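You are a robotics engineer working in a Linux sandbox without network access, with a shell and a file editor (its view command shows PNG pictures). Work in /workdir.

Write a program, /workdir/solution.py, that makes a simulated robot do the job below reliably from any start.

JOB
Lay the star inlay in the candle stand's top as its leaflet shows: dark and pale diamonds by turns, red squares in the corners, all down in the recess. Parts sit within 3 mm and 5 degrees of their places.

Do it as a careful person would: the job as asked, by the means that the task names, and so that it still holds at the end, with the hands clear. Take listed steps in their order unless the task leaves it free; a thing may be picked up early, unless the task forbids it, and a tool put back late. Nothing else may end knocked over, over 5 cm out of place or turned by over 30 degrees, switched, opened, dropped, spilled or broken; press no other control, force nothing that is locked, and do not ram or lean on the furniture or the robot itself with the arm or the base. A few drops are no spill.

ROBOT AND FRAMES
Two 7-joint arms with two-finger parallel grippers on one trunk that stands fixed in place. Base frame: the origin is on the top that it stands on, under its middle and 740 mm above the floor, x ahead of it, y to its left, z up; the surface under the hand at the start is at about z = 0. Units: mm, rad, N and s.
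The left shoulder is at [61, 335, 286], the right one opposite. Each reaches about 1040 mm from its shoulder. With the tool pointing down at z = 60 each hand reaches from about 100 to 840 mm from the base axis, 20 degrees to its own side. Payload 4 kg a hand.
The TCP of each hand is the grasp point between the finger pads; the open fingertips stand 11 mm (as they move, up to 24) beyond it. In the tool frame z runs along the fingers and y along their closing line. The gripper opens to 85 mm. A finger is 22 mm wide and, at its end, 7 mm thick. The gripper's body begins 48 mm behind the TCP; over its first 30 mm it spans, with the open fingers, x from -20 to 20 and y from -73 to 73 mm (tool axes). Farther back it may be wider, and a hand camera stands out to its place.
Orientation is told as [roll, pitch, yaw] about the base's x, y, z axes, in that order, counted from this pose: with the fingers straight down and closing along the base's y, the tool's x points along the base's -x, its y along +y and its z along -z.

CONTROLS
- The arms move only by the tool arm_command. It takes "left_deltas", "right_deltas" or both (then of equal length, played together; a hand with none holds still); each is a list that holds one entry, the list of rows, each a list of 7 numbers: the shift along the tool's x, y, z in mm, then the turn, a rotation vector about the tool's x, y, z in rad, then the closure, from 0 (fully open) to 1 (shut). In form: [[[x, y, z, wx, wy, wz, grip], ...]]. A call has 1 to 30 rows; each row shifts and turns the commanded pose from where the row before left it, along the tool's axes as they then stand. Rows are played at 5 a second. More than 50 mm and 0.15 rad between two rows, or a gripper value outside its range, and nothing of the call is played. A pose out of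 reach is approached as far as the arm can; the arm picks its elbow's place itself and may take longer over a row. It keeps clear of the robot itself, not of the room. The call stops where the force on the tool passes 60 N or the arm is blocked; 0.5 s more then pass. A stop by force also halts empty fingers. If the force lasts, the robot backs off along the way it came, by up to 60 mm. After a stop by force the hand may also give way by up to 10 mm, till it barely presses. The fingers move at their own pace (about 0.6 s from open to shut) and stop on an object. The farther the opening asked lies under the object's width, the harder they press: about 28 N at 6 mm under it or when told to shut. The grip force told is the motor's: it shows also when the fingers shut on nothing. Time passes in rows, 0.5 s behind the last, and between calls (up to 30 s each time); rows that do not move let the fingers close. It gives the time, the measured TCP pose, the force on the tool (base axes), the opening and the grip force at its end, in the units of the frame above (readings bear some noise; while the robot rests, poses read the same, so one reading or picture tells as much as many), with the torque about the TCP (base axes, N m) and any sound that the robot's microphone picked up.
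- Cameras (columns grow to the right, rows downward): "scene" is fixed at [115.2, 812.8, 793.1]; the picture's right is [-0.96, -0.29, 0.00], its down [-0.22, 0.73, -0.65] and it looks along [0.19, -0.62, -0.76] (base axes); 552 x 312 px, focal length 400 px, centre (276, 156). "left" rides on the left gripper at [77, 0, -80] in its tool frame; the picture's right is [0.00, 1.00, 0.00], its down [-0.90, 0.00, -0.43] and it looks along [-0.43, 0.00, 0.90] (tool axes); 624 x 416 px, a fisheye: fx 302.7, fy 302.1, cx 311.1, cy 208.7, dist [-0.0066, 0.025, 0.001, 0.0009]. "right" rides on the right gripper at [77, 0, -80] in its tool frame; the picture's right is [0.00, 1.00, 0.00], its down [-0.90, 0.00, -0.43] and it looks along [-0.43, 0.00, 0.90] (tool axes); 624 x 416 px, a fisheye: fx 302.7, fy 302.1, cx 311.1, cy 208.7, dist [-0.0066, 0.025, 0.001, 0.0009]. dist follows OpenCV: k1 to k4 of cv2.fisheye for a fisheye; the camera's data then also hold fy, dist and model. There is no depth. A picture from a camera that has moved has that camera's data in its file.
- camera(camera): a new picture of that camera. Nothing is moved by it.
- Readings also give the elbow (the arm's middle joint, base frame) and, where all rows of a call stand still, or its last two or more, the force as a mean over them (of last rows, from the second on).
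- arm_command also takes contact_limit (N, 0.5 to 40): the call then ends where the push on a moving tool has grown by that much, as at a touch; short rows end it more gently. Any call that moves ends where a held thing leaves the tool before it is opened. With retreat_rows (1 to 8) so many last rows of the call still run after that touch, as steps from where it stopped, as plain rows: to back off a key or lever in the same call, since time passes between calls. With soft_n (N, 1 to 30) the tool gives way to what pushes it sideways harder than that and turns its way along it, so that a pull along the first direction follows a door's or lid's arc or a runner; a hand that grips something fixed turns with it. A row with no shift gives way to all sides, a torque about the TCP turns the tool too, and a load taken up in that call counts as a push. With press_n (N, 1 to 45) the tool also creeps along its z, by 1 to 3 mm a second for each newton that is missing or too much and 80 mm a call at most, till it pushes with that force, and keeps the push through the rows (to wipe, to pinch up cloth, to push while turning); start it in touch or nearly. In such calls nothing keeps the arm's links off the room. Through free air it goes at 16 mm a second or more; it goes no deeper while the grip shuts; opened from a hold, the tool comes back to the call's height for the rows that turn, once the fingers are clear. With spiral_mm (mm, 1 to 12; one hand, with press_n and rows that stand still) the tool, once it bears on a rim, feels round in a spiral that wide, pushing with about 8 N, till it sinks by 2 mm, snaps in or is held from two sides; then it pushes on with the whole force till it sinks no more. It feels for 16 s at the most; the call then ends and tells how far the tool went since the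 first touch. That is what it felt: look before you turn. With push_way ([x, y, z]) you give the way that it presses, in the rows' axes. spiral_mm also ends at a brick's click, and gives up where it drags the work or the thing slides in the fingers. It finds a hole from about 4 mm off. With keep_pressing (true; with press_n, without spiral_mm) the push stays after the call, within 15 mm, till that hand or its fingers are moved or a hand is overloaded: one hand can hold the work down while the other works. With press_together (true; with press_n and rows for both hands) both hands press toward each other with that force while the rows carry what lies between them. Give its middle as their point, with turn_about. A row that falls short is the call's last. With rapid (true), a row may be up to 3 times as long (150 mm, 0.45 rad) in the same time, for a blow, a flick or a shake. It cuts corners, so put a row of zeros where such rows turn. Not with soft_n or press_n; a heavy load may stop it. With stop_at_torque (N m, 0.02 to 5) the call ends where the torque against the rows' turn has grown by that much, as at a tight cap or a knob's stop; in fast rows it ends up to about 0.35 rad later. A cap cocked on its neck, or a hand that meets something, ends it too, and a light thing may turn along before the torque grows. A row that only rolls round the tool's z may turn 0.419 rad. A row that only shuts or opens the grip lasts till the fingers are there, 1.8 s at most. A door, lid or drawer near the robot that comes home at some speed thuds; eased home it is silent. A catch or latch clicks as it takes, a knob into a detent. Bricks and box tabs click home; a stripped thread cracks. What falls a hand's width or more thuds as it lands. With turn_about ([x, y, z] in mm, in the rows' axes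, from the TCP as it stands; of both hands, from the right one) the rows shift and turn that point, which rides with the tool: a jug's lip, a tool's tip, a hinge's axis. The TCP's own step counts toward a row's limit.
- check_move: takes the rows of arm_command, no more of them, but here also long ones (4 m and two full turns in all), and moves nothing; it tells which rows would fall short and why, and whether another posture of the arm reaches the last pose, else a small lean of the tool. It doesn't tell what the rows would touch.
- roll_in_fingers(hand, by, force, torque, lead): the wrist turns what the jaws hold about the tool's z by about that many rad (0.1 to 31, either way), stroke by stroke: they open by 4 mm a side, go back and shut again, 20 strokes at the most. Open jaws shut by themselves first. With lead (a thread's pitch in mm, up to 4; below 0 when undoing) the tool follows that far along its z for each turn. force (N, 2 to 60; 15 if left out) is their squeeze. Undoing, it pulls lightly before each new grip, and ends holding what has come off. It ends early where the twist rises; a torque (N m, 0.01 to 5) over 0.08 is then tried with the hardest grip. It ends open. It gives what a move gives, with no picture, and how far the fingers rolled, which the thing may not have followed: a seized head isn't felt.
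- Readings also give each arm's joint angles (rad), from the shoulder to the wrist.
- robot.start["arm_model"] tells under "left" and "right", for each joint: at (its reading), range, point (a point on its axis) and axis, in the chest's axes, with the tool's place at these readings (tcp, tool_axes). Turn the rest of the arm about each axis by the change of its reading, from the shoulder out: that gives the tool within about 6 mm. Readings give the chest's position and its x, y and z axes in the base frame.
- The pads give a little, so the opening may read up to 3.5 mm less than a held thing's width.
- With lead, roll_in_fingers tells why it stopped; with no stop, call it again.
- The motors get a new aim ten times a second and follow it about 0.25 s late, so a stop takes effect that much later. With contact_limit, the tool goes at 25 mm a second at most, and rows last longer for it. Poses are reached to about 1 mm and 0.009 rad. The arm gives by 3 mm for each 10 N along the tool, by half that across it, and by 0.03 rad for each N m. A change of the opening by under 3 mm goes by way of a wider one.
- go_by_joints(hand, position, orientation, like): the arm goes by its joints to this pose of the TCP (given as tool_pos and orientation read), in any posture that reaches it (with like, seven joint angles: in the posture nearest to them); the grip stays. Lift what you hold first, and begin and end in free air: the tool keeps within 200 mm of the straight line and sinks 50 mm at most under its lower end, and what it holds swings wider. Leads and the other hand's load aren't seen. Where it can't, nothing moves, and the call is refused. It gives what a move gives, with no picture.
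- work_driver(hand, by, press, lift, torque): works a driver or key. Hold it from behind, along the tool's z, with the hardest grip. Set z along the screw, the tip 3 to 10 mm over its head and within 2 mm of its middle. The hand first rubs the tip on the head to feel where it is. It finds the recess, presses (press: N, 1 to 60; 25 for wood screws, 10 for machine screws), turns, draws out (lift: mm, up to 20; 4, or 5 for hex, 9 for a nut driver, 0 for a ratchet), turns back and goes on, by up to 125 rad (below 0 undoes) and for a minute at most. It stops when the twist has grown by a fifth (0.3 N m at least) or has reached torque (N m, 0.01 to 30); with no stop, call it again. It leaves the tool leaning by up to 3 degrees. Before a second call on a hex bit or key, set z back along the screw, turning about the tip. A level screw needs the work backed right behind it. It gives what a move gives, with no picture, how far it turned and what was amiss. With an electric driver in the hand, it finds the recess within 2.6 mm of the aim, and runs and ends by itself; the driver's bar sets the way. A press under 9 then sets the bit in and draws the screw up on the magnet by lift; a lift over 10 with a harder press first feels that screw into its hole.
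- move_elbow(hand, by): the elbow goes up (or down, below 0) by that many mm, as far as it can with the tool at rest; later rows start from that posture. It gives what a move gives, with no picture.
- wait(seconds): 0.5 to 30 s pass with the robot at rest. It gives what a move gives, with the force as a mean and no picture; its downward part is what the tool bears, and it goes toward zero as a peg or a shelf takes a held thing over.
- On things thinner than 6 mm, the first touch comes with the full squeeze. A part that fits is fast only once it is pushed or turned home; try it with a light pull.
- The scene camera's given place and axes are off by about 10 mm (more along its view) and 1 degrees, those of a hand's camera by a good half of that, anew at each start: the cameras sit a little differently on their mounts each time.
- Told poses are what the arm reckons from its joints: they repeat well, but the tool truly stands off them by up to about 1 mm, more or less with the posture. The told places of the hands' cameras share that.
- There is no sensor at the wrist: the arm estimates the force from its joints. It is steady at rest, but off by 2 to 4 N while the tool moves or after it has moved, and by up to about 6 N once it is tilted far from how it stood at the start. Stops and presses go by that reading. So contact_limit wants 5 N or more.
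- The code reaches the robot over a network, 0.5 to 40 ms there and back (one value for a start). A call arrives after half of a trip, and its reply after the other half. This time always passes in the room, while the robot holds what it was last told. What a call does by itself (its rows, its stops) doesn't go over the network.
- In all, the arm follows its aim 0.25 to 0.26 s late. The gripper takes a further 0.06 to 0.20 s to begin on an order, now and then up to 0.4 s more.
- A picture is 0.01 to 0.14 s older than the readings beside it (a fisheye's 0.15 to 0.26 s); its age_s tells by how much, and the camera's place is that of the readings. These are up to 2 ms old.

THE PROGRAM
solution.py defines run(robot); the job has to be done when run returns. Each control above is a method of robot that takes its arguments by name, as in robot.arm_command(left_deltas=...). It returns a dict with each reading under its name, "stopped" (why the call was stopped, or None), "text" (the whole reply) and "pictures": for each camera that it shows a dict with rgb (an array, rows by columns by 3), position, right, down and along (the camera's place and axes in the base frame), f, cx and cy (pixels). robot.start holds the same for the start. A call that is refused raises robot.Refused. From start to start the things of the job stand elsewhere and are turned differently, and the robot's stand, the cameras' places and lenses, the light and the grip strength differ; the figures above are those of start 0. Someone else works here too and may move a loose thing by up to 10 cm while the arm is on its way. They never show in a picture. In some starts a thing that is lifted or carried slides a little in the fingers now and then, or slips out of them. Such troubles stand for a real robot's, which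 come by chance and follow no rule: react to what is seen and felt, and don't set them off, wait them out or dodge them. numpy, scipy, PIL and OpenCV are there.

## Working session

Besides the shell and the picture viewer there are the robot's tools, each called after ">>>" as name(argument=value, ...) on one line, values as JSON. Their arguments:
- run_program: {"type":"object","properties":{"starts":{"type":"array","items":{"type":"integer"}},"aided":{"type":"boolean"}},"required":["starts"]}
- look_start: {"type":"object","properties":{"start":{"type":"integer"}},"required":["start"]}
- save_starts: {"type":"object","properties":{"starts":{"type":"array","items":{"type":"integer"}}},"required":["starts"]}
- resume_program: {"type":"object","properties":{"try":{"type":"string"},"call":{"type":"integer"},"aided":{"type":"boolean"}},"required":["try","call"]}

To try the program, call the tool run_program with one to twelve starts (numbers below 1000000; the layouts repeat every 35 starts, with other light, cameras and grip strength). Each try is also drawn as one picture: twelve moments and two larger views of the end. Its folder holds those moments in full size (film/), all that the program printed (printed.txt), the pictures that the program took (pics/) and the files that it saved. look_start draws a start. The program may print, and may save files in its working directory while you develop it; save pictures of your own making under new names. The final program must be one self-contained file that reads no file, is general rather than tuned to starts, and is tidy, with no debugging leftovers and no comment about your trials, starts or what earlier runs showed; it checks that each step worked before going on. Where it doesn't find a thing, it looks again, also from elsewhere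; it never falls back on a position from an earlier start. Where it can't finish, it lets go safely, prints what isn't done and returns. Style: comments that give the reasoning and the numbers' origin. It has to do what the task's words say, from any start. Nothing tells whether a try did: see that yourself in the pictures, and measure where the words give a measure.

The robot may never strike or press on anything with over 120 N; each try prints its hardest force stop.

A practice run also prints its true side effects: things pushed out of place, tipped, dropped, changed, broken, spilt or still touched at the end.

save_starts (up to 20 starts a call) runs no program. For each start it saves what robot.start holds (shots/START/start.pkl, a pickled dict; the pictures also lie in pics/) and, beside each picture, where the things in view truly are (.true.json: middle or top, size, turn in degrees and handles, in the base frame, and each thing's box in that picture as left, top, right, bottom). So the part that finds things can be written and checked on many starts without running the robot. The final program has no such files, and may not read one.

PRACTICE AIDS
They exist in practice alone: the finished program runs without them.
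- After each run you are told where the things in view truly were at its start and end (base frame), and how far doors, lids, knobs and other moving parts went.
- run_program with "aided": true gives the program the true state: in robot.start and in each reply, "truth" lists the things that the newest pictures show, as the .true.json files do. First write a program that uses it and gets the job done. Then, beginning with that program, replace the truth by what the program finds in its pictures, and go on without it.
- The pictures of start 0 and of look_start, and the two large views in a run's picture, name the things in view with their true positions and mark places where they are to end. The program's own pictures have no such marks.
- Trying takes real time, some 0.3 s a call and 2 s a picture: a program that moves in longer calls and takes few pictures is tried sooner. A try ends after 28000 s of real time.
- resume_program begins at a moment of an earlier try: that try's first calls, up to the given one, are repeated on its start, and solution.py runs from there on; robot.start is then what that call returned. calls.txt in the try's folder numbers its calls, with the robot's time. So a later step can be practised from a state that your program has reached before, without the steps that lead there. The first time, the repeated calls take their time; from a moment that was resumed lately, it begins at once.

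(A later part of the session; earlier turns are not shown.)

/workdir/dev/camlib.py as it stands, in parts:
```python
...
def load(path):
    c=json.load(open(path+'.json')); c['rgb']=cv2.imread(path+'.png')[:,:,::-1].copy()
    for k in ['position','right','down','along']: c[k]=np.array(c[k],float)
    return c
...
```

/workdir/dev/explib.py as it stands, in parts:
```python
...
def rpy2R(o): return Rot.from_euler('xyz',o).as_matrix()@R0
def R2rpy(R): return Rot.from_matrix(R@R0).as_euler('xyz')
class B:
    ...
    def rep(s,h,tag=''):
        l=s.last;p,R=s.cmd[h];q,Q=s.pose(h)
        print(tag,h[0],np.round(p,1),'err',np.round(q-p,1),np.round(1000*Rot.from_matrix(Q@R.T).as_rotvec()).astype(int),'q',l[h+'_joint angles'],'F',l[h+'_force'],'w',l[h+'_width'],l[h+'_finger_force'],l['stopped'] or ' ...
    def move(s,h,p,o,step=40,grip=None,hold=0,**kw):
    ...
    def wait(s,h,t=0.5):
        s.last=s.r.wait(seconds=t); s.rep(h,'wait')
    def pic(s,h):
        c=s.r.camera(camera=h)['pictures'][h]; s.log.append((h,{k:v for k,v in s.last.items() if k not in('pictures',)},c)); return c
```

```bash
cd /workdir; cat $(ls -d runs/*|tail -1)/printed.txt | cut -c1-160
```

```text
 r [340. 195. 100.] err [-0.1  1.5 -0.1] [-2 -1 -2] q [1.075, 0.864, -0.01, 1.203, 0.01, 1.075, 2.053] F [1.6, -0.5, 2.1] w 85.1 0.1  t 1.9
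wait r [340. 195. 100.] err [-0.2  0.8 -0.1] [ 1  0 -2] q [1.073, 0.862, -0.012, 1.21, 0.01, 1.07, 2.054] F [1.6, -0.6, 1.8] w 85.1 0.1  t 3.0
wait r [340. 195. 100.] err [-0.2  0.8 -0.2] [ 1  0 -2] q [1.073, 0.862, -0.012, 1.208, 0.01, 1.07, 2.054] F [1.6, -0.4, 2.0] w 85.1 0.0  t 4.0
wait r [340. 195. 100.] err [-0.2  0.8 -0.2] [ 1  0 -2] q [1.073, 0.862, -0.012, 1.208, 0.01, 1.07, 2.054] F [1.9, -0.9, 2.0] w 85.1 0.0  t 6.5
 r [340. 195. 100.] err [-0.2  0.8 -0.2] [ 1  0 -2] q [1.073, 0.862, -0.012, 1.208, 0.01, 1.07, 2.054] F [1.8, -0.9, 1.9] w 85.1 0.1  t 7.2
 r [340.2 195.  100. ] err [-0.4  0.8 -0.2] [ 1  0 -2] q [1.073, 0.862, -0.012, 1.208, 0.01, 1.07, 2.054] F [2.0, -0.9, 1.9] w 85.1 0.1  t 7.9
 r [340.5 195.  100. ] err [-0.7  0.8 -0.2] [ 1  0 -2] q [1.073, 0.862, -0.012, 1.208, 0.01, 1.07, 2.054] F [1.9, -1.0, 1.9] w 85.1 0.0  t 8.6
 r [340.8 195.  100. ] err [-0.1  0.9 -0.1] [ 1  0 -2] q [1.072, 0.864, -0.012, 1.204, 0.01, 1.073, 2.054] F [1.3, -1.1, 1.8] w 85.1 0.1  t 9.3
 r [341. 195. 100.] err [-0.4  0.9 -0.4] [ 0  0 -2] q [1.072, 0.864, -0.012, 1.206, 0.01, 1.072, 2.054] F [1.3, -1.0, 1.7] w 85.1 0.0  t 10.0
 r [341.2 195.  100. ] err [-0.6  0.9 -0.3] [ 1  0 -2] q [1.072, 0.864, -0.012, 1.204, 0.01, 1.072, 2.054] F [1.4, -1.0, 1.8] w 85.1 0.0  t 10.7
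 r [341.5 195.  100. ] err [-0.9  0.9 -0.3] [ 1  0 -2] q [1.072, 0.864, -0.012, 1.204, 0.01, 1.072, 2.054] F [1.3, -1.0, 1.7] w 85.1 0.1  t 11.4
 r [341.8 195.  100. ] err [-1.1  0.9 -0.3] [ 1  0 -2] q [1.072, 0.864, -0.012, 1.204, 0.01, 1.072, 2.054] F [1.2, -1.0, 1.8] w 85.1 0.1  t 12.1
 r [342. 195. 100.] err [-1.4  0.9 -0.3] [ 1  0 -2] q [1.072, 0.864, -0.012, 1.204, 0.01, 1.072, 2.054] F [1.2, -1.0, 1.8] w 85.1 0.1  t 12.8
 r [341.8 195.  100. ] err [-1.1  0.9 -0.3] [ 1  0 -2] q [1.072, 0.864, -0.012, 1.204, 0.01, 1.072, 2.054] F [1.0, -0.9, 1.8] w 85.1 0.1  t 13.5
 r [341.5 195.  100. ] err [-0.8  0.9 -0.3] [ 1  0 -2] q [1.072, 0.864, -0.012, 1.204, 0.01, 1.072, 2.054] F [1.0, -1.1, 2.0] w 85.1 0.1  t 14.2
 r [341.2 195.  100. ] err [-0.6  0.9 -0.3] [ 1  0 -2] q [1.072, 0.864, -0.012, 1.204, 0.01, 1.072, 2.054] F [1.0, -1.1, 2.1] w 85.1 0.1  t 14.9
 r [341. 195. 100.] err [-0.4  0.9 -0.3] [ 1  0 -2] q [1.072, 0.864, -0.012, 1.204, 0.01, 1.072, 2.054] F [1.0, -1.1, 2.2] w 85.1 0.0  t 15.6
 r [340.8 195.  100. ] err [-0.1  0.9 -0.3] [ 1  0 -2] q [1.072, 0.864, -0.012, 1.204, 0.01, 1.072, 2.054] F [0.9, -1.1, 2.0] w 85.1 0.1  t 16.3
 r [340.5 195.  100. ] err [ 0.2  0.9 -0.3] [ 1  0 -2] q [1.072, 0.864, -0.012, 1.204, 0.01, 1.072, 2.054] F [1.0, -1.0, 2.1] w 85.1 0.0  t 17.0
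 r [340.2 195.  100. ] err [-0.6  0.7 -0.2] [ 1  0 -2] q [1.073, 0.862, -0.012, 1.21, 0.01, 1.07, 2.054] F [1.1, -1.0, 1.8] w 85.1 0.1  t 17.7
 r [340. 195. 100.] err [-0.2  0.7  0. ] [ 1  0 -2] q [1.073, 0.862, -0.012, 1.208, 0.01, 1.07, 2.054] F [1.3, -1.1, 1.8] w 85.1 0.0  t 18.4
 r [340.  195.3 100. ] err [-0.2  0.4 -0.1] [ 1  0 -2] q [1.073, 0.862, -0.012, 1.208, 0.01, 1.07, 2.054] F [1.4, -1.2, 1.9] w 85.1 0.1  t 19.1
 r [340.  195.6 100. ] err [-0.2  0.1 -0.1] [ 1  0 -2] q [1.073, 0.862, -0.012, 1.208, 0.01, 1.07, 2.054] F [1.5, -1.2, 1.8] w 85.1 0.0  t 19.8
 r [340.  195.9 100. ] err [-0.6  1.  -0.1] [ 1  0 -2] q [1.075, 0.864, -0.012, 1.204, 0.01, 1.072, 2.053] F [1.4, -1.2, 1.9] w 85.1 0.0  t 20.6
 r [340.  196.2 100. ] err [-0.5  0.5 -0.2] [ 0  0 -2] q [1.075, 0.864, -0.012, 1.206, 0.01, 1.072, 2.053] F [1.6, -1.1, 1.9] w 85.1 0.0  t 21.2
 r [340.  196.5 100. ] err [-0.5  0.3 -0.1] [ 1  0 -2] q [1.075, 0.864, -0.012, 1.206, 0.01, 1.072, 2.053] F [1.6, -0.9, 1.8] w 85.1 0.1  t 21.9
 r [340.  196.8 100. ] err [ 0.   0.8 -0.2] [ 0  0 -2] q [1.075, 0.866, -0.012, 1.199, 0.01, 1.077, 2.053] F [1.6, -1.2, 2.3] w 85.1 0.1  t 22.6
 r [340.  196.5 100. ] err [0.1 1.2 0.2] [ 1  0 -2] q [1.075, 0.866, -0.012, 1.199, 0.01, 1.075, 2.053] F [1.6, -0.6, 2.3] w 85.1 0.0  t 23.4
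 r [340.  196.2 100. ] err [ 0.3  0.7 -0.1] [ 1  0 -2] q [1.073, 0.864, -0.012, 1.203, 0.01, 1.073, 2.053] F [1.0, -0.4, 2.6] w 85.1 0.0  t 24.1
 r [340.  195.9 100. ] err [ 0.   1.4 -0.1] [ 1  0 -2] q [1.073, 0.864, -0.012, 1.203, 0.01, 1.073, 2.053] F [0.9, -0.2, 2.6] w 85.1 0.1  t 24.8
 r [340.  195.6 100. ] err [ 0.3  0.3 -0.3] [ 1  0 -2] q [1.072, 0.864, -0.014, 1.206, 0.012, 1.072, 2.054] F [0.6, 0.3, 3.1] w 85.1 0.1  t 25.5
 r [340.  195.3 100. ] err [ 0.2  0.8 -0.1] [ 1  0 -2] q [1.073, 0.862, -0.014, 1.206, 0.012, 1.072, 2.054] F [0.7, 0.3, 3.0] w 85.1 0.1  t 26.2
 r [340. 195. 100.] err [ 0.2  1.  -0.3] [ 1  0 -2] q [1.073, 0.864, -0.014, 1.206, 0.012, 1.072, 2.054] F [0.5, 0.2, 2.9] w 85.1 0.0  t 26.9
 r [340. 195. 100.] err [ 0.2  1.1 -0.2] [2 0 4] q [1.072, 0.864, -0.016, 1.206, 0.014, 1.072, 2.061] F [0.8, 0.3, 2.7] w 85.1 0.0  t 27.6
 r [340. 195. 100.] err [ 0.2  1.  -0.3] [2 0 1] q [1.072, 0.864, -0.016, 1.206, 0.014, 1.072, 2.061] F [0.8, 0.3, 2.8] w 85.1 0.0  t 28.3
 r [340. 195. 100.] err [ 0.2  1.  -0.3] [ 2  0 -2] q [1.072, 0.864, -0.016, 1.206, 0.014, 1.072, 2.061] F [0.8, 0.3, 2.6] w 85.1 0.0  t 29.0
 r [340. 195. 100.] err [ 0.2  1.1 -0.3] [2 0 4] q [1.07, 0.864, -0.017, 1.206, 0.016, 1.072, 2.068] F [1.1, 0.4, 2.3] w 85.1 0.0  t 29.7
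 r [340. 195. 100.] err [ 0.2  1.  -0.3] [2 0 1] q [1.07, 0.864, -0.017, 1.206, 0.016, 1.072, 2.068] F [1.2, 0.4, 2.3] w 85.1 0.0  t 30.4
 r [340. 195. 100.] err [ 0.2  1.  -0.3] [ 2  0 -2] q [1.07, 0.864, -0.017, 1.206, 0.016, 1.072, 2.068] F [1.2, 0.4, 2.3] w 85.1 0.1  t 31.1
 r [340. 195. 100.] err [ 0.2  1.  -0.3] [2 0 1] q [1.07, 0.864, -0.017, 1.206, 0.016, 1.072, 2.068] F [1.1, 0.4, 2.2] w 85.1 0.0  t 31.8
 r [340. 195. 100.] err [ 0.2  1.  -0.3] [2 0 4] q [1.07, 0.864, -0.017, 1.206, 0.016, 1.072, 2.068] F [1.1, 0.3, 2.1] w 85.1 0.2  t 32.5
 r [340. 195. 100.] err [ 0.2  1.  -0.3] [ 0  0 -2] q [1.072, 0.864, -0.016, 1.206, 0.014, 1.072, 2.059] F [1.4, 0.0, 1.8] w 85.1 0.1  t 33.2
 r [340. 195. 100.] err [ 0.2  1.  -0.3] [2 0 1] q [1.072, 0.864, -0.016, 1.206, 0.014, 1.072, 2.061] F [1.5, 0.1, 1.7] w 85.1 0.0  t 33.9
 r [340. 195. 100.] err [ 0.2  1.  -0.3] [2 0 4] q [1.072, 0.864, -0.016, 1.206, 0.014, 1.072, 2.059] F [1.5, 0.1, 1.7] w 85.1 0.2  t 34.6
 r [340. 195. 100.] err [ 0.2  1.1 -0.3] [ 2  0 -2] q [1.072, 0.864, -0.014, 1.206, 0.012, 1.072, 2.053] F [2.1, 0.3, 1.6] w 85.1 0.0  t 35.3
 r [340. 195.  97.] err [-0.4  0.3 -0.5] [ 0  0 -2] q [1.072, 0.866, -0.016, 1.213, 0.012, 1.063, 2.053] F [2.1, 0.2, 1.9] w 85.1 0.0  t 36.0
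 r [340. 195.  94.] err [-0.4  0.2 -0.4] [ 0  0 -2] q [1.072, 0.869, -0.016, 1.216, 0.014, 1.056, 2.053] F [1.3, 0.3, 1.9] w 85.1 0.1  t 36.7
 r [340. 195.  91.] err [-0.1  0.4  0. ] [ 0  0 -2] q [1.072, 0.873, -0.016, 1.216, 0.014, 1.051, 2.051] F [1.7, 0.1, 1.2] w 85.1 0.0  t 37.4
 r [340. 195.  88.] err [ 0.1  0.6 -0.7] [ 0  0 -2] q [1.072, 0.878, -0.017, 1.22, 0.016, 1.044, 2.051] F [1.6, 0.4, 1.1] w 85.1 0.0  t 38.1
 r [340. 195.  85.] err [-0.1  0.7  0.4] [ 0  0 -2] q [1.07, 0.88, -0.017, 1.222, 0.016, 1.038, 2.051] F [1.9, -0.1, 0.6] w 85.1 0.1  t 38.8
 r [340. 195.  82.] err [ 0.1  1.2 -0.2] [ 0  0 -2] q [1.07, 0.885, -0.017, 1.223, 0.016, 1.031, 2.051] F [1.8, -1.1, 0.9] w 85.1 0.1  t 39.5
 r [340. 195.  79.] err [-0.1  1.  -0.3] [ 0  0 -2] q [1.07, 0.89, -0.019, 1.225, 0.017, 1.026, 2.049] F [1.9, -1.3, 0.5] w 85.1 0.1  t 40.2
 r [340. 195.  76.] err [-0.3  0.8 -0.5] [ 0  0 -2] q [1.07, 0.894, -0.019, 1.229, 0.017, 1.019, 2.049] F [1.9, -1.6, 0.3] w 85.1 0.1  t 41.0
 r [340. 195. 100.] err [-0.6  0.  -0.4] [ 2  0 -2] q [1.066, 0.86, -0.024, 1.211, 0.021, 1.068, 2.046] F [1.9, -0.1, 0.2] w 85.1 0.1  t 41.6
 r [340. 195.  97.] err [-0.7  0.3 -0.9] [ 0  0 -2] q [1.079, 0.866, -0.002, 1.213, 0.002, 1.063, 2.058] F [2.4, 0.5, 0.8] w 85.1 0.0  t 42.8
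 r [340. 195.  94.] err [-0.5  0.9  0. ] [ 0  0 -2] q [1.079, 0.867, -0.003, 1.215, 0.002, 1.058, 2.058] F [1.8, -0.1, 1.7] w 85.1 0.0  t 43.9
 r [340. 195.  91.] err [-0.5  0.6 -0.1] [ 0  0 -2] q [1.079, 0.873, -0.003, 1.216, 0.003, 1.051, 2.058] F [1.5, -1.0, 1.6] w 85.1 0.1  t 45.0
 r [340. 195.  88.] err [-0.4  0.7 -0.7] [ 0  0 -2] q [1.077, 0.878, -0.005, 1.22, 0.003, 1.044, 2.058] F [1.5, -0.6, 1.8] w 85.1 0.0  t 46.1
 r [340. 195.  85.] err [-0.3  1.  -0.1] [ 0  0 -2] q [1.077, 0.881, -0.005, 1.222, 0.003, 1.038, 2.058] F [1.4, -0.3, 2.6] w 85.1 0.1  t 47.2
 r [340. 195.  82.] err [-0.3  1.  -0.8] [ 0  0 -2] q [1.077, 0.885, -0.005, 1.223, 0.005, 1.031, 2.058] F [2.0, -0.7, 2.3] w 85.1 0.0  t 48.3
 r [340. 195.  79.] err [0.  1.3 0.1] [ 2  0 -2] q [1.077, 0.888, -0.005, 1.225, 0.005, 1.026, 2.058] F [1.6, 0.0, 2.5] w 85.1 0.0  t 49.4
 r [340. 195.  76.] err [0.2 0.9 0.4] [ 0  0 -2] q [1.075, 0.892, -0.007, 1.229, 0.005, 1.021, 2.056] F [2.1, -0.5, 2.4] w 85.1 0.0  t 50.5
 r [340. 195. 100.] err [-0.2  0.7  0.3] [ 2 -2 -2] q [1.073, 0.86, -0.012, 1.21, 0.01, 1.07, 2.054] F [2.5, 0.5, 0.7] w 85.1 0.2  t 51.2
 r [340. 195.  80.] err [-0.1  0.9 -0.2] [ 0  0 -2] q [1.072, 0.887, -0.016, 1.225, 0.014, 1.028, 2.051] F [1.5, -0.2, 1.5] w 85.1 0.2  t 55.7
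 r [340. 195. 100.] err [-0.6  0.5  0. ] [ 2  0 -2] q [1.07, 0.86, -0.021, 1.211, 0.017, 1.068, 2.049] F [1.5, -0.8, 1.9] w 85.1 0.1  t 56.4
 r [340. 195.  80.] err [-0.2  1.  -0.1] [ 2  0 -2] q [1.068, 0.888, -0.024, 1.225, 0.023, 1.028, 2.046] F [1.6, -0.2, 1.5] w 85.1 0.1  t 57.7
wait r [340. 195.  80.] err [-0.3  0.8  0. ] [ 2  0 -2] q [1.068, 0.887, -0.024, 1.227, 0.023, 1.028, 2.046] F [1.5, -0.2, 1.1] w 85.1 0.0  t 58.7
```

```bash
cd /workdir; cat > dev/e3.py <<'E'
def run(robot):
    b=B(robot);h='right'
    rec=[]
    b.rep=lambda h,tag='': rec.append(np.r_[b.cmd[h][0],R2rpy(b.cmd[h][1]),b.last[h+'_tool_pos'],b.last[h+'_orientation'],b.last[h+'_joint angles'],b.last[h+'_force']])
    for yaw in [0,0.5]:
        p=np.array([340,195,100.])
        b.move(h,p,[0,0,yaw],hold=3)
        for ax in range(3):
            for i in list(range(1,26))+list(range(24,-1,-1)):
                q=p.copy();q[ax]+=0.2*i
                b.move(h,q,[0,0,yaw])
    for ax in range(3):
        for i in list(range(1,16))+list(range(14,-1,-1)):
            o=np.array([0,0,yaw]);o[ax]+=0.002*i
            b.move(h,p,o)
    np.save('rec.npy',np.array(rec))
E
cat dev/explib.py dev/e3.py > solution.py
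```

```text
(no output)
```

>>> run_program(starts=[0])

```text
start 0: the program ran to its end; ended at 279 s after 392 calls; force stops 0; side effects: none; picture: runs/005_start0/film.png
truly, at the start (base frame, mm): candle stand top middle [340.0, 195.0, 14.0], turned -90.0 degrees; walnut diamond middle [86.0, 440.0, 7.0], turned -177.0 degrees; holly diamond middle [195.0, 386.0, 7.0], turned 145.0 degrees; walnut diamond middle [325.0, 421.0, 7.0], turned 149.0 degrees; holly diamond middle [309.0, 510.0, 7.0], turned -159.0 degrees; walnut diamond middle [173.0, 85.0, 7.0], turned -83.0 degrees; holly diamond middle [245.0, -61.0, 7.0], turned 23.0 degrees; walnut diamond middle [367.0, -88.0, 7.0], turned -90.0 degrees; holly diamond middle [324.0, 27.0, 7.0], turned 2.0 degrees; padauk square middle [547.0, 468.0, 7.0], turned -170.0 degrees; padauk square middle [439.0, 394.0, 7.0], turned 50.0 degrees; padauk square middle [468.0, 27.0, 7.0], turned -76.0 degrees; padauk square middle [430.0, -56.0, 7.0], turned -62.0 degrees; inlay leaflet middle [616.0, 141.0, 133.0], turned -91.0 degrees; retaining ring middle [347.0, -165.0, 12.0], turned -90.0 degrees; fluid nozzle middle [273.0, -135.0, 11.0], turned -90.0 degrees
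truly, at the end (base frame, mm): candle stand top middle [340.0, 195.0, 14.0], turned -90.0 degrees; walnut diamond middle [86.0, 440.0, 7.0], turned -177.0 degrees; holly diamond middle [195.0, 386.0, 7.0], turned 145.0 degrees; walnut diamond middle [325.0, 421.0, 7.0], turned 149.0 degrees; holly diamond middle [309.0, 510.0, 7.0], turned -159.0 degrees; walnut diamond middle [173.0, 85.0, 7.0], turned -83.0 degrees; holly diamond middle [245.0, -61.0, 7.0], turned 23.0 degrees; walnut diamond middle [367.0, -88.0, 7.0], turned -90.0 degrees; holly diamond middle [324.0, 27.0, 7.0], turned 2.0 degrees; padauk square middle [547.0, 468.0, 7.0], turned -170.0 degrees; padauk square middle [439.0, 394.0, 7.0], turned 50.0 degrees; padauk square middle [468.0, 27.0, 7.0], turned -76.0 degrees; padauk square middle [430.0, -56.0, 7.0], turned -62.0 degrees; inlay leaflet middle [616.0, 141.0, 133.0], turned -91.0 degrees; fluid nozzle middle [273.0, -135.0, 11.0], turned -90.0 degrees; retaining ring middle [347.0, -165.0, 12.0], turned -90.0 degrees
truly, parts that move: right pull-out support slides from 0 (shut) to 260 (open) mm: 0 at the start, 0 to 0 on the way, 0 at the end
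```

```bash
cd /workdir; d=$(ls -d runs/*|tail -1); ls $d; python3 -c "import matplotlib" ; cat > dev/plot.py <<'E'
import numpy as np,cv2
def plot(series,out,w=1700,h=220):
    ims=[]
    for name,ys in series:
        im=np.full((h,w,3),255,np.uint8)
        lo=min(np.nanmin(y) for y in ys);hi=max(np.nanmax(y) for y in ys)+1e-9
        for y,c in zip(ys,[(0,0,0),(0,0,255),(255,0,0),(0,150,0)]):
            for i,v in enumerate(y):
                if np.isfinite(v): cv2.circle(im,(int(10+i*(w-20)/len(y)),int(h-10-(v-lo)/(hi-lo)*(h-20))),2,c,-1)
        cv2.putText(im,f'{name} {lo:.3f}..{hi:.3f}',(5,15),0,0.5,(0,100,0),1);cv2.line(im,(0,h-1),(w,h-1),(0,0,0))
        ims.append(im)
    cv2.imwrite(out,np.vstack(ims))
E
cd dev; python3 -c "
from plot import *
r=np.load('../$d/rec.npy')
r[151:,5]-=.5;r[151:,11]-=.5
plot([(n,[r[:,i],r[:,6+i]]) for i,n in enumerate('xyzrpy')],'../view/a.png')"
```

```text
calls.txt
film
film.png
pics
printed.txt
rec.npy
solution.pyTraceback (most recent call last):
  File "<string>", line 1, in <module>
    import matplotlib
ModuleNotFoundError: No module named 'matplotlib'
```

View /workdir/view/a.png

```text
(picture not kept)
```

```bash
cd /workdir; python3 -c "
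import numpy as np
np.set_printoptions(suppress=True,linewidth=200,precision=3)
r=np.load('runs/005_start0/rec.npy')
prev=None
for i,a in enumerate(r[:302]):
    if prev is None or np.abs(a[6:9]-prev[6:9]).max()>0.25: print(i,a[:3],a[6:9],a[19:22])
    prev=a
" | head -90
cat > dev/e4.py <<'E'
def run(robot):
    b=B(robot);h='right'
    b.move(h,[340,195,100],[0,0,0],hold=3)
    for ax in range(3):
        for i in range(1,9):
            q=np.array([340,195,100.]);q[ax]+=0.25*i
            t=time.time()
            b.last=robot.go_by_joints(hand=h,position=list(q),orientation=[0,0,0.002*i],like=b.last[h+'_joint angles'])
            b.cmd[h]=(q,rpy2R([0,0,0.002*i])); b.rep(h,'J%.1f'%(time.time()-t))
    print(b.last['text'][-300:])
    b.wait(h)
    b.move(h,b.cmd[h][0],b.cmd[h][1])
    for i in range(8): b.move(h,b.cmd[h][0]+[0.25,0,0],b.cmd[h][1],soft_n=20)
    for i in range(8): b.move(h,b.cmd[h][0]+[0.25,0,0],b.cmd[h][1],contact_limit=10)
E
cat dev/explib.py dev/e4.py > solution.py
```

```text
0 [340. 195. 100.] [339.9 195.1  99.6] [ 1.6 -0.8  1.7]
2 [340.4 195.  100. ] [340.4 195.4  99.9] [ 1.  -0.4  2.1]
3 [340.6 195.  100. ] [340.1 195.5 100.1] [ 1.3 -0.4  2.1]
5 [341. 195. 100.] [341.2 195.9 100.1] [ 1.6 -1.   2. ]
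10 [342. 195. 100.] [342.4 196.1 100. ] [ 1.5 -1.4  1.9]
15 [343. 195. 100.] [343.4 195.4  99.9] [ 0.8 -1.5  2.1]
21 [344.2 195.  100. ] [344.7 195.8  99.8] [ 0.7 -1.2  2.6]
31 [343.8 195.  100. ] [343.3 195.7  99.9] [ 0.8 -1.3  2.7]
37 [342.6 195.  100. ] [342.1 195.1  99.7] [ 0.6 -1.1  2.6]
41 [341.8 195.  100. ] [341.8 195.4  99.7] [ 0.9 -0.9  1.9]
44 [341.2 195.  100. ] [340.9 195.1  99.6] [ 1.6 -0.7  1.6]
47 [340.6 195.  100. ] [340.8 196.1  99.8] [1.8 0.4 1.5]
49 [340.2 195.  100. ] [339.7 195.7  99.7] [1.6 0.2 1.7]
55 [340. 196. 100.] [339.2 196.9  99.6] [1.6 0.1 1.4]
59 [340.  196.8 100. ] [339.7 197.1  99.6] [1.5 0.2 1.4]
60 [340. 197. 100.] [339.7 197.1  99.9] [ 1.3 -0.1  1.3]
61 [340.  197.2 100. ] [339.6 198.2 100. ] [ 1.2 -0.3  1.7]
66 [340.  198.2 100. ] [340.3 199.3  99.6] [1.3 0.3 1.9]
72 [340.  199.4 100. ] [339.6 200.3  99.7] [1.6 0.  1.5]
80 [340. 199. 100.] [340.2 199.3  99.8] [1.4 0.2 1.3]
86 [340.  197.8 100. ] [340.5 198.3 100.1] [1.5 0.1 0.8]
90 [340. 197. 100.] [339.7 197.2  99.8] [ 2.  -0.2  1.2]
96 [340.  195.8 100. ] [339.8 196.   99.9] [1.7 0.  0.6]
103 [340.  195.  100.6] [339.9 196.3 100.9] [ 0.9 -0.4  0.7]
108 [340.  195.  101.6] [339.8 196.4 102. ] [ 0.6 -0.6  0.5]
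113 [340.  195.  102.6] [340.4 195.1 102.7] [ 0.9 -0.7  0.2]
118 [340.  195.  103.6] [340.2 195.3 103.8] [ 1.1 -0.4 -0.2]
123 [340.  195.  104.6] [340.2 195.3 105. ] [ 0.4 -0.2 -0.1]
130 [340. 195. 104.] [340.1 195.2 103.5] [ 0.5 -0.2  0.1]
135 [340. 195. 103.] [340.1 195.1 102.6] [1.  0.  0.6]
140 [340. 195. 102.] [339.9 195.3 101.5] [1.  0.5 0.8]
145 [340. 195. 101.] [340.1 195.3 100.7] [0.7 0.2 0.7]
150 [340. 195. 100.] [340.4 195.3  99.8] [0.5 0.1 1. ]
151 [340. 195. 100.] [340.2 196.   99.8] [ 1.6 -1.1  1.7]
156 [341. 195. 100.] [340.9 195.7  99.9] [ 1.7 -0.9  1.1]
157 [341.2 195.  100. ] [340.5 195.8  99.8] [ 1.7 -0.7  1. ]
158 [341.4 195.  100. ] [341.7 196.2 100. ] [ 2.3 -0.8  0.8]
163 [342.4 195.  100. ] [342.7 195.4  99.9] [ 1.9 -0.4  0.8]
167 [343.2 195.  100. ] [343.7 195.7  99.8] [ 1.8 -0.9  0.6]
168 [343.4 195.  100. ] [343.2 195.7  99.9] [ 1.5 -1.2  0.9]
170 [343.8 195.  100. ] [344.4 196.  100.1] [ 1.8 -1.2  0.8]
175 [344.8 195.  100. ] [345.3 196.4 100. ] [ 1.2 -1.1  0.3]
180 [344.2 195.  100. ] [344.2 196.1  99.9] [ 1.8 -1.2  1. ]
184 [343.4 195.  100. ] [343.3 195.9  99.8] [ 2.2 -0.9  0.8]
189 [342.4 195.  100. ] [342.1 195.4  99.9] [ 1.7 -0.4  1.1]
193 [341.6 195.  100. ] [341.2 195.1  99.9] [ 1.8 -0.5  0.8]
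197 [340.8 195.  100. ] [340.  195.9  99.8] [ 1.1 -0.9  1.1]
205 [340.  195.8 100. ] [339.8 197.   99.9] [ 1.2 -1.6  0.8]
210 [340.  196.8 100. ] [339.6 198.2  99.7] [ 1.2 -1.6  0.9]
214 [340.  197.6 100. ] [339.4 198.6  99.8] [ 1.2 -1.7  0.8]
215 [340.  197.8 100. ] [339.7 198.3 100. ] [ 0.9 -1.8  0.6]
217 [340.  198.2 100. ] [339.3 199.3  99.9] [ 1.  -1.7  0.9]
221 [340. 199. 100.] [339.9 200.1  99.7] [ 1.4 -2.6  0.8]
222 [340.  199.2 100. ] [339.8 200.2 100.2] [ 1.9 -2.1  1. ]
224 [340.  199.6 100. ] [339.4 201.  100.3] [ 1.5 -2.4  1.7]
230 [340.  199.2 100. ] [339.9 200.2 100.1] [ 1.5 -2.3  1. ]
235 [340.  198.2 100. ] [340.2 199.2 100. ] [ 1.9 -1.6  1.2]
239 [340.  197.4 100. ] [339.9 198.5 100.4] [ 2.5 -1.2  1.2]
240 [340.  197.2 100. ] [339.8 198.1  99.7] [ 2.8 -1.6  0.9]
242 [340.  196.8 100. ] [340.  197.3  99.7] [ 3.  -1.4  0.8]
247 [340.  195.8 100. ] [340.2 196.4  99.6] [ 2.9 -1.3  0.5]
251 [340. 195. 100.] [339.6 195.3  99.5] [ 3.1 -1.5 -0.1]
253 [340.  195.  100.4] [339.5 195.2 100.8] [ 2.8 -0.9  0. ]
258 [340.  195.  101.4] [339.6 195.2 101.9] [ 3.  -1.3  0.1]
263 [340.  195.  102.4] [339.4 195.1 102.7] [ 2.7 -0.9  0.5]
268 [340.  195.  103.4] [339.6 195.2 103.7] [ 2.5 -0.7  0.4]
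273 [340.  195.  104.4] [339.7 195.1 104.8] [ 2.3 -0.8  0.2]
282 [340.  195.  103.8] [340.5 195.3 103.3] [ 1.9 -0.7  0.4]
287 [340.  195.  102.8] [340.2 195.4 102.4] [ 1.7 -0.1  0.4]
292 [340.  195.  101.8] [340.3 195.5 101.2] [1.8 0.2 0.4]
297 [340.  195.  100.8] [340.3 195.4 100.2] [2.1 0.  1.2]
```

>>> run_program(starts=[0])

```text
start 0: the program ran to its end; ended at 33 s after 43 calls; force stops 0; side effects: none; picture: runs/006_start0/film.png
truly, at the start (base frame, mm): candle stand top middle [340.0, 195.0, 14.0], turned -90.0 degrees; walnut diamond middle [86.0, 440.0, 7.0], turned -177.0 degrees; holly diamond middle [195.0, 386.0, 7.0], turned 145.0 degrees; walnut diamond middle [325.0, 421.0, 7.0], turned 149.0 degrees; holly diamond middle [309.0, 510.0, 7.0], turned -159.0 degrees; walnut diamond middle [173.0, 85.0, 7.0], turned -83.0 degrees; holly diamond middle [245.0, -61.0, 7.0], turned 23.0 degrees; walnut diamond middle [367.0, -88.0, 7.0], turned -90.0 degrees; holly diamond middle [324.0, 27.0, 7.0], turned 2.0 degrees; padauk square middle [547.0, 468.0, 7.0], turned -170.0 degrees; padauk square middle [439.0, 394.0, 7.0], turned 50.0 degrees; padauk square middle [468.0, 27.0, 7.0], turned -76.0 degrees; padauk square middle [430.0, -56.0, 7.0], turned -62.0 degrees; inlay leaflet middle [616.0, 141.0, 133.0], turned -91.0 degrees; retaining ring middle [347.0, -165.0, 12.0], turned -90.0 degrees; fluid nozzle middle [273.0, -135.0, 11.0], turned -90.0 degrees
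truly, at the end (base frame, mm): candle stand top middle [340.0, 195.0, 14.0], turned -90.0 degrees; walnut diamond middle [86.0, 440.0, 7.0], turned -177.0 degrees; holly diamond middle [195.0, 386.0, 7.0], turned 145.0 degrees; walnut diamond middle [325.0, 421.0, 7.0], turned 149.0 degrees; holly diamond middle [309.0, 510.0, 7.0], turned -159.0 degrees; walnut diamond middle [173.0, 85.0, 7.0], turned -83.0 degrees; holly diamond middle [245.0, -61.0, 7.0], turned 23.0 degrees; walnut diamond middle [367.0, -88.0, 7.0], turned -90.0 degrees; holly diamond middle [324.0, 27.0, 7.0], turned 2.0 degrees; padauk square middle [547.0, 468.0, 7.0], turned -170.0 degrees; padauk square middle [439.0, 394.0, 7.0], turned 50.0 degrees; padauk square middle [468.0, 27.0, 7.0], turned -76.0 degrees; padauk square middle [430.0, -56.0, 7.0], turned -62.0 degrees; inlay leaflet middle [616.0, 141.0, 133.0], turned -91.0 degrees; fluid nozzle middle [273.0, -135.0, 11.0], turned -90.0 degrees; retaining ring middle [347.0, -165.0, 12.0], turned -90.0 degrees
truly, parts that move: right pull-out support slides from 0 (shut) to 260 (open) mm: 0 at the start, 0 to 0 on the way, 0 at the end
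] F [2.1, -1.0, 2.1] w 85.1 0.0  t 21.0
 r [340. 195. 102.] err [ 0.  -0.2 -0.5] [ 0  0 -4] q [1.023, 0.864, -0.113, 1.204, 0.098, 1.079, 2.011] F [2.1, -0.9, 2.0] w 85.1 0.1  t 21.7
 r [340.2 195.  102. ] err [-0.2 -0.2 -0.5] [ 0  0 -4] q [1.023, 0.864, -0.113, 1.204, 0.098, 1.079, 2.011] F [1.9, -0.9, 2.1] w 85.1 0.1  t 22.4
 r [340.5 195.  102. ] err [-0.5 -0.1 -0.5] [ 0  0 -4] q [1.023, 0.864, -0.113, 1.204, 0.098, 1.079, 2.011] F [1.9, -0.8, 2.0] w 85.1 0.0  t 23.1
 r [340.8 195.  102. ] err [ 0.2  0.2 -0.4] [ 0  0 -4] q [1.021, 0.866, -0.113, 1.201, 0.098, 1.08, 2.012] F [1.1, -1.5, 1.8] w 85.1 0.0  t 23.8
 r [341. 195. 102.] err [-0.2  0.1 -0.6] [ 0  0 -4] q [1.021, 0.866, -0.113, 1.201, 0.098, 1.08, 2.012] F [0.9, -1.2, 2.0] w 85.1 0.0  t 24.5
 r [341.2 195.  102. ] err [-0.4  0.1 -0.4] [ 0  0 -4] q [1.021, 0.866, -0.113, 1.201, 0.098, 1.08, 2.012] F [0.8, -1.1, 2.2] w 85.1 0.1  t 25.2
 r [341.5 195.  102. ] err [-0.6  0.1 -0.5] [ 0  0 -4] q [1.021, 0.866, -0.113, 1.201, 0.098, 1.08, 2.012] F [0.9, -1.1, 2.3] w 85.1 0.2  t 25.9
 r [341.8 195.  102. ] err [-0.9  0.1 -0.5] [ 0  0 -4] q [1.021, 0.866, -0.113, 1.201, 0.098, 1.08, 2.012] F [0.9, -1.0, 2.3] w 85.1 0.0  t 26.6
 r [342. 195. 102.] err [-0.1  0.5 -0.1] [ 0  0 -4] q [1.021, 0.867, -0.113, 1.197, 0.098, 1.082, 2.012] F [1.0, -1.4, 2.2] w 85.1 0.2  t 27.3
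 r [342.2 195.  102. ] err [-0.6 -0.2  0. ] [ 0  0 -4] q [1.019, 0.866, -0.113, 1.203, 0.098, 1.08, 2.012] F [1.3, -0.9, 2.0] w 85.1 0.1  t 28.0
 r [342.5 195.  102. ] err [-0.9 -0.3 -0.1] [ 0  0 -4] q [1.019, 0.866, -0.113, 1.203, 0.098, 1.08, 2.012] F [1.4, -0.9, 1.9] w 85.1 0.0  t 28.7
 r [342.8 195.  102. ] err [-0.1  0.1 -0.3] [ 0  0 -4] q [1.018, 0.867, -0.115, 1.199, 0.098, 1.082, 2.014] F [0.9, -0.6, 1.8] w 85.1 0.1  t 29.4
 r [343. 195. 102.] err [-0.4  0.  -0.4] [ 0  0 -4] q [1.019, 0.867, -0.115, 1.199, 0.098, 1.082, 2.014] F [1.1, -0.5, 1.8] w 85.1 0.1  t 30.1
 r [343.2 195.  102. ] err [-0.6  0.1 -0.3] [ 0  0 -4] q [1.019, 0.867, -0.115, 1.199, 0.098, 1.082, 2.014] F [1.1, -0.6, 1.8] w 85.1 0.2  t 30.8
 r [343.5 195.  102. ] err [-0.9  0.  -0.3] [ 0  0 -4] q [1.019, 0.867, -0.113, 1.199, 0.098, 1.082, 2.014] F [1.0, -0.5, 1.7] w 85.1 0.0  t 31.5
 r [343.8 195.  102. ] err [-1.1  0.  -0.3] [ 0  0 -4] q [1.019, 0.867, -0.113, 1.199, 0.098, 1.082, 2.014] F [1.0, -0.4, 1.7] w 85.1 0.1  t 32.2
 r [344. 195. 102.] err [-0.4  0.2 -0.1] [ 0  0 -4] q [1.018, 0.869, -0.115, 1.196, 0.098, 1.084, 2.016] F [1.7, -0.8, 1.2] w 85.1 0.0  t 32.9
```

```bash
cd /workdir; cat $(ls -d runs/*|tail -1)/printed.txt | sed 's/q \[[^]]*\]//' | cut -c1-160
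```

```text
 r [340. 195. 100.] err [-0.4  0.4  0. ] [ 1  0 -2]  F [1.6, -0.6, 1.6] w 85.1 0.1  t 2.5
J0.8 r [340.2 195.  100. ] err [ 0.6 -0.1  0.4] [ 0  0 -4]  F [1.5, -0.2, 2.3] w 85.1 0.1  t 3.3
J0.8 r [340.5 195.  100. ] err [-0.5  0.2 -0.7] [0 0 3]  F [1.2, -0.2, 2.5] w 85.1 0.0  t 4.1
J0.8 r [340.8 195.  100. ] err [-0.4  0.2 -0.6] [0 0 1]  F [1.7, -0.6, 2.6] w 85.1 0.0  t 4.9
J0.7 r [341. 195. 100.] err [0.3 0.3 0.3] [ 0  0 -1]  F [1.4, -1.0, 2.5] w 85.1 0.0  t 5.6
J1.2 r [341.2 195.  100. ] err [0.1 0.4 0.3] [ 2  0 -3]  F [1.6, -1.2, 2.3] w 85.1 0.1  t 6.3
J0.6 r [341.5 195.  100. ] err [-0.2  0.4  0.2] [ 0  0 -5]  F [1.6, -1.2, 2.4] w 85.1 0.0  t 7.1
J0.8 r [341.8 195.  100. ] err [-0.4  0.3  0.2] [0 0 2]  F [1.7, -1.3, 2.1] w 85.1 0.1  t 7.8
J0.6 r [342. 195. 100.] err [-0.7  0.3  0.2] [0 0 0]  F [1.7, -1.1, 2.1] w 85.1 0.0  t 8.5
J0.7 r [340.  195.2 100. ] err [ 0.  -0.4  0.1] [ 0  0 -2]  F [1.1, -1.2, 2.3] w 85.1 0.1  t 9.2
J0.7 r [340.  195.5 100. ] err [-0.6  0.2  0.3] [ 0  0 -4]  F [0.9, -1.4, 1.5] w 85.1 0.1  t 9.9
J0.7 r [340.  195.8 100. ] err [-0.6 -0.2  0.1] [0 0 3]  F [1.5, -1.0, 1.7] w 85.1 0.1  t 10.6
J1.0 r [340. 196. 100.] err [-0.6 -0.4  0.1] [0 0 1]  F [1.4, -1.0, 1.6] w 85.1 0.0  t 11.3
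J1.4 r [340.  196.2 100. ] err [-0.6 -0.7  0.2] [ 0  0 -1]  F [1.4, -1.1, 1.6] w 85.1 0.0  t 12.0
J1.0 r [340.  196.5 100. ] err [0.2 0.4 0.1] [ 0  0 -3]  F [1.4, -0.9, 1.6] w 85.1 0.1  t 12.7
J0.8 r [340.  196.8 100. ] err [0.2 0.1 0.1] [ 0  0 -5]  F [1.0, -1.0, 1.7] w 85.1 0.0  t 13.4
J0.7 r [340. 197. 100.] err [ 0.2 -0.2  0.2] [0 0 1]  F [1.5, -1.5, 2.0] w 85.1 0.2  t 14.2
J0.6 r [340.  195.  100.2] err [-0.3 -0.2  0.8] [0 0 0]  F [1.4, -0.5, 2.5] w 85.1 0.0  t 14.9
J0.6 r [340.  195.  100.5] err [-0.2 -0.1  0.3] [0 0 0]  F [1.3, -0.7, 2.6] w 85.1 0.0  t 15.6
J0.8 r [340.  195.  100.8] err [-0.2 -0.2  0. ] [ 0  0 -2]  F [1.2, -0.7, 2.5] w 85.1 0.0  t 16.3
J0.7 r [340. 195. 101.] err [-0.2 -0.2 -0.2] [ 0  0 -4]  F [1.2, -0.6, 2.7] w 85.1 0.1  t 17.0
J1.2 r [340.  195.  101.2] err [ 0.  -0.2  0.2] [0 0 2]  F [1.8, -1.0, 2.2] w 85.1 0.0  t 17.9
J0.9 r [340.  195.  101.5] err [ 0.  -0.1  0.1] [0 0 0]  F [1.8, -0.9, 2.2] w 85.1 0.0  t 18.6
J0.8 r [340.  195.  101.8] err [ 0.  -0.2 -0.2] [ 0  0 -2]  F [2.0, -1.0, 2.1] w 85.1 0.0  t 19.3
J0.7 r [340. 195. 102.] err [ 0.  -0.2 -0.5] [ 0  0 -4]  F [1.9, -1.0, 2.1] w 85.1 0.1  t 20.0
: [1.9, -1.0, 2.1]
right_ft_torque: [0.2, 0.26, 0.03]
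right_width: 85.1
right_finger_force: 0.1
right_joint angles: [1.023, 0.864, -0.113, 1.204, 0.098, 1.079, 2.011]
right_elbow: [231.1, -59.9, 559.1]
chest position: [0.1, -0.1, 285.9]
chest axes: [[1.0, 0.0, 0.0], [0.0, 1.0, 0.0], [0.0, 0.0, 1.0]]
wait r [340. 195. 102.] err [ 0.  -0.2 -0.5] [ 0  0 -4]  F [2.1, -1.0, 2.1] w 85.1 0.0  t 21.0
 r [340. 195. 102.] err [ 0.  -0.2 -0.5] [ 0  0 -4]  F [2.1, -0.9, 2.0] w 85.1 0.1  t 21.7
 r [340.2 195.  102. ] err [-0.2 -0.2 -0.5] [ 0  0 -4]  F [1.9, -0.9, 2.1] w 85.1 0.1  t 22.4
 r [340.5 195.  102. ] err [-0.5 -0.1 -0.5] [ 0  0 -4]  F [1.9, -0.8, 2.0] w 85.1 0.0  t 23.1
 r [340.8 195.  102. ] err [ 0.2  0.2 -0.4] [ 0  0 -4]  F [1.1, -1.5, 1.8] w 85.1 0.0  t 23.8
 r [341. 195. 102.] err [-0.2  0.1 -0.6] [ 0  0 -4]  F [0.9, -1.2, 2.0] w 85.1 0.0  t 24.5
 r [341.2 195.  102. ] err [-0.4  0.1 -0.4] [ 0  0 -4]  F [0.8, -1.1, 2.2] w 85.1 0.1  t 25.2
 r [341.5 195.  102. ] err [-0.6  0.1 -0.5] [ 0  0 -4]  F [0.9, -1.1, 2.3] w 85.1 0.2  t 25.9
 r [341.8 195.  102. ] err [-0.9  0.1 -0.5] [ 0  0 -4]  F [0.9, -1.0, 2.3] w 85.1 0.0  t 26.6
 r [342. 195. 102.] err [-0.1  0.5 -0.1] [ 0  0 -4]  F [1.0, -1.4, 2.2] w 85.1 0.2  t 27.3
 r [342.2 195.  102. ] err [-0.6 -0.2  0. ] [ 0  0 -4]  F [1.3, -0.9, 2.0] w 85.1 0.1  t 28.0
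 r [342.5 195.  102. ] err [-0.9 -0.3 -0.1] [ 0  0 -4]  F [1.4, -0.9, 1.9] w 85.1 0.0  t 28.7
 r [342.8 195.  102. ] err [-0.1  0.1 -0.3] [ 0  0 -4]  F [0.9, -0.6, 1.8] w 85.1 0.1  t 29.4
 r [343. 195. 102.] err [-0.4  0.  -0.4] [ 0  0 -4]  F [1.1, -0.5, 1.8] w 85.1 0.1  t 30.1
 r [343.2 195.  102. ] err [-0.6  0.1 -0.3] [ 0  0 -4]  F [1.1, -0.6, 1.8] w 85.1 0.2  t 30.8
 r [343.5 195.  102. ] err [-0.9  0.  -0.3] [ 0  0 -4]  F [1.0, -0.5, 1.7] w 85.1 0.0  t 31.5
 r [343.8 195.  102. ] err [-1.1  0.  -0.3] [ 0  0 -4]  F [1.0, -0.4, 1.7] w 85.1 0.1  t 32.2
 r [344. 195. 102.] err [-0.4  0.2 -0.1] [ 0  0 -4]  F [1.7, -0.8, 1.2] w 85.1 0.0  t 32.9
```

```bash
cd /workdir; cat > dev/e5.py <<'E'
def run(robot):
    b=B(robot)
    # right hand stands still; the left camera looks at it from its side and back
    b.move('right',[300,0,130],[0,0,0],grip=0.4,hold=3)
    b.move('left',[400,420,250],[0,0,0])
    b.move('left',[330,330,250],Rot.from_euler('x',-0.75).as_matrix()@rpy2R([0,0,-np.pi/2]),hold=3); b.pic('left')
    b.move('right',[300,0,130],[0,0,-np.pi/2],hold=3); b.pic('left')
    b.move('left',[380,420,230],[0,0,0],hold=3); b.pic('left')
    b.move('left',[330,440,300],Rot.from_euler('x',0.5).as_matrix()@rpy2R([0,0,np.pi/2]),hold=3); b.pic('left')
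    b.move('left',[380,420,260],[0,0,0],hold=3)
    b.move('right',[300,60,220],[0,0.9,0],hold=3); b.pic('right')
    b.move('right',[250,20,80],[0,0,0])
    for w in [0,29,41,55]:
        b.move('right',[250,15,30],[0,0,0],grip=1-w/85,hold=2)
        b.move('right',[250,15,10],[0,0,0],step=1,contact_limit=6); b.wait('right')
    b.move('right',[250,15,100],[0,0,0])
    pickle.dump(b.log,open('log.pkl','wb'))
E
cat dev/explib.py dev/e5.py > solution.py
```

```text
(no output)
```

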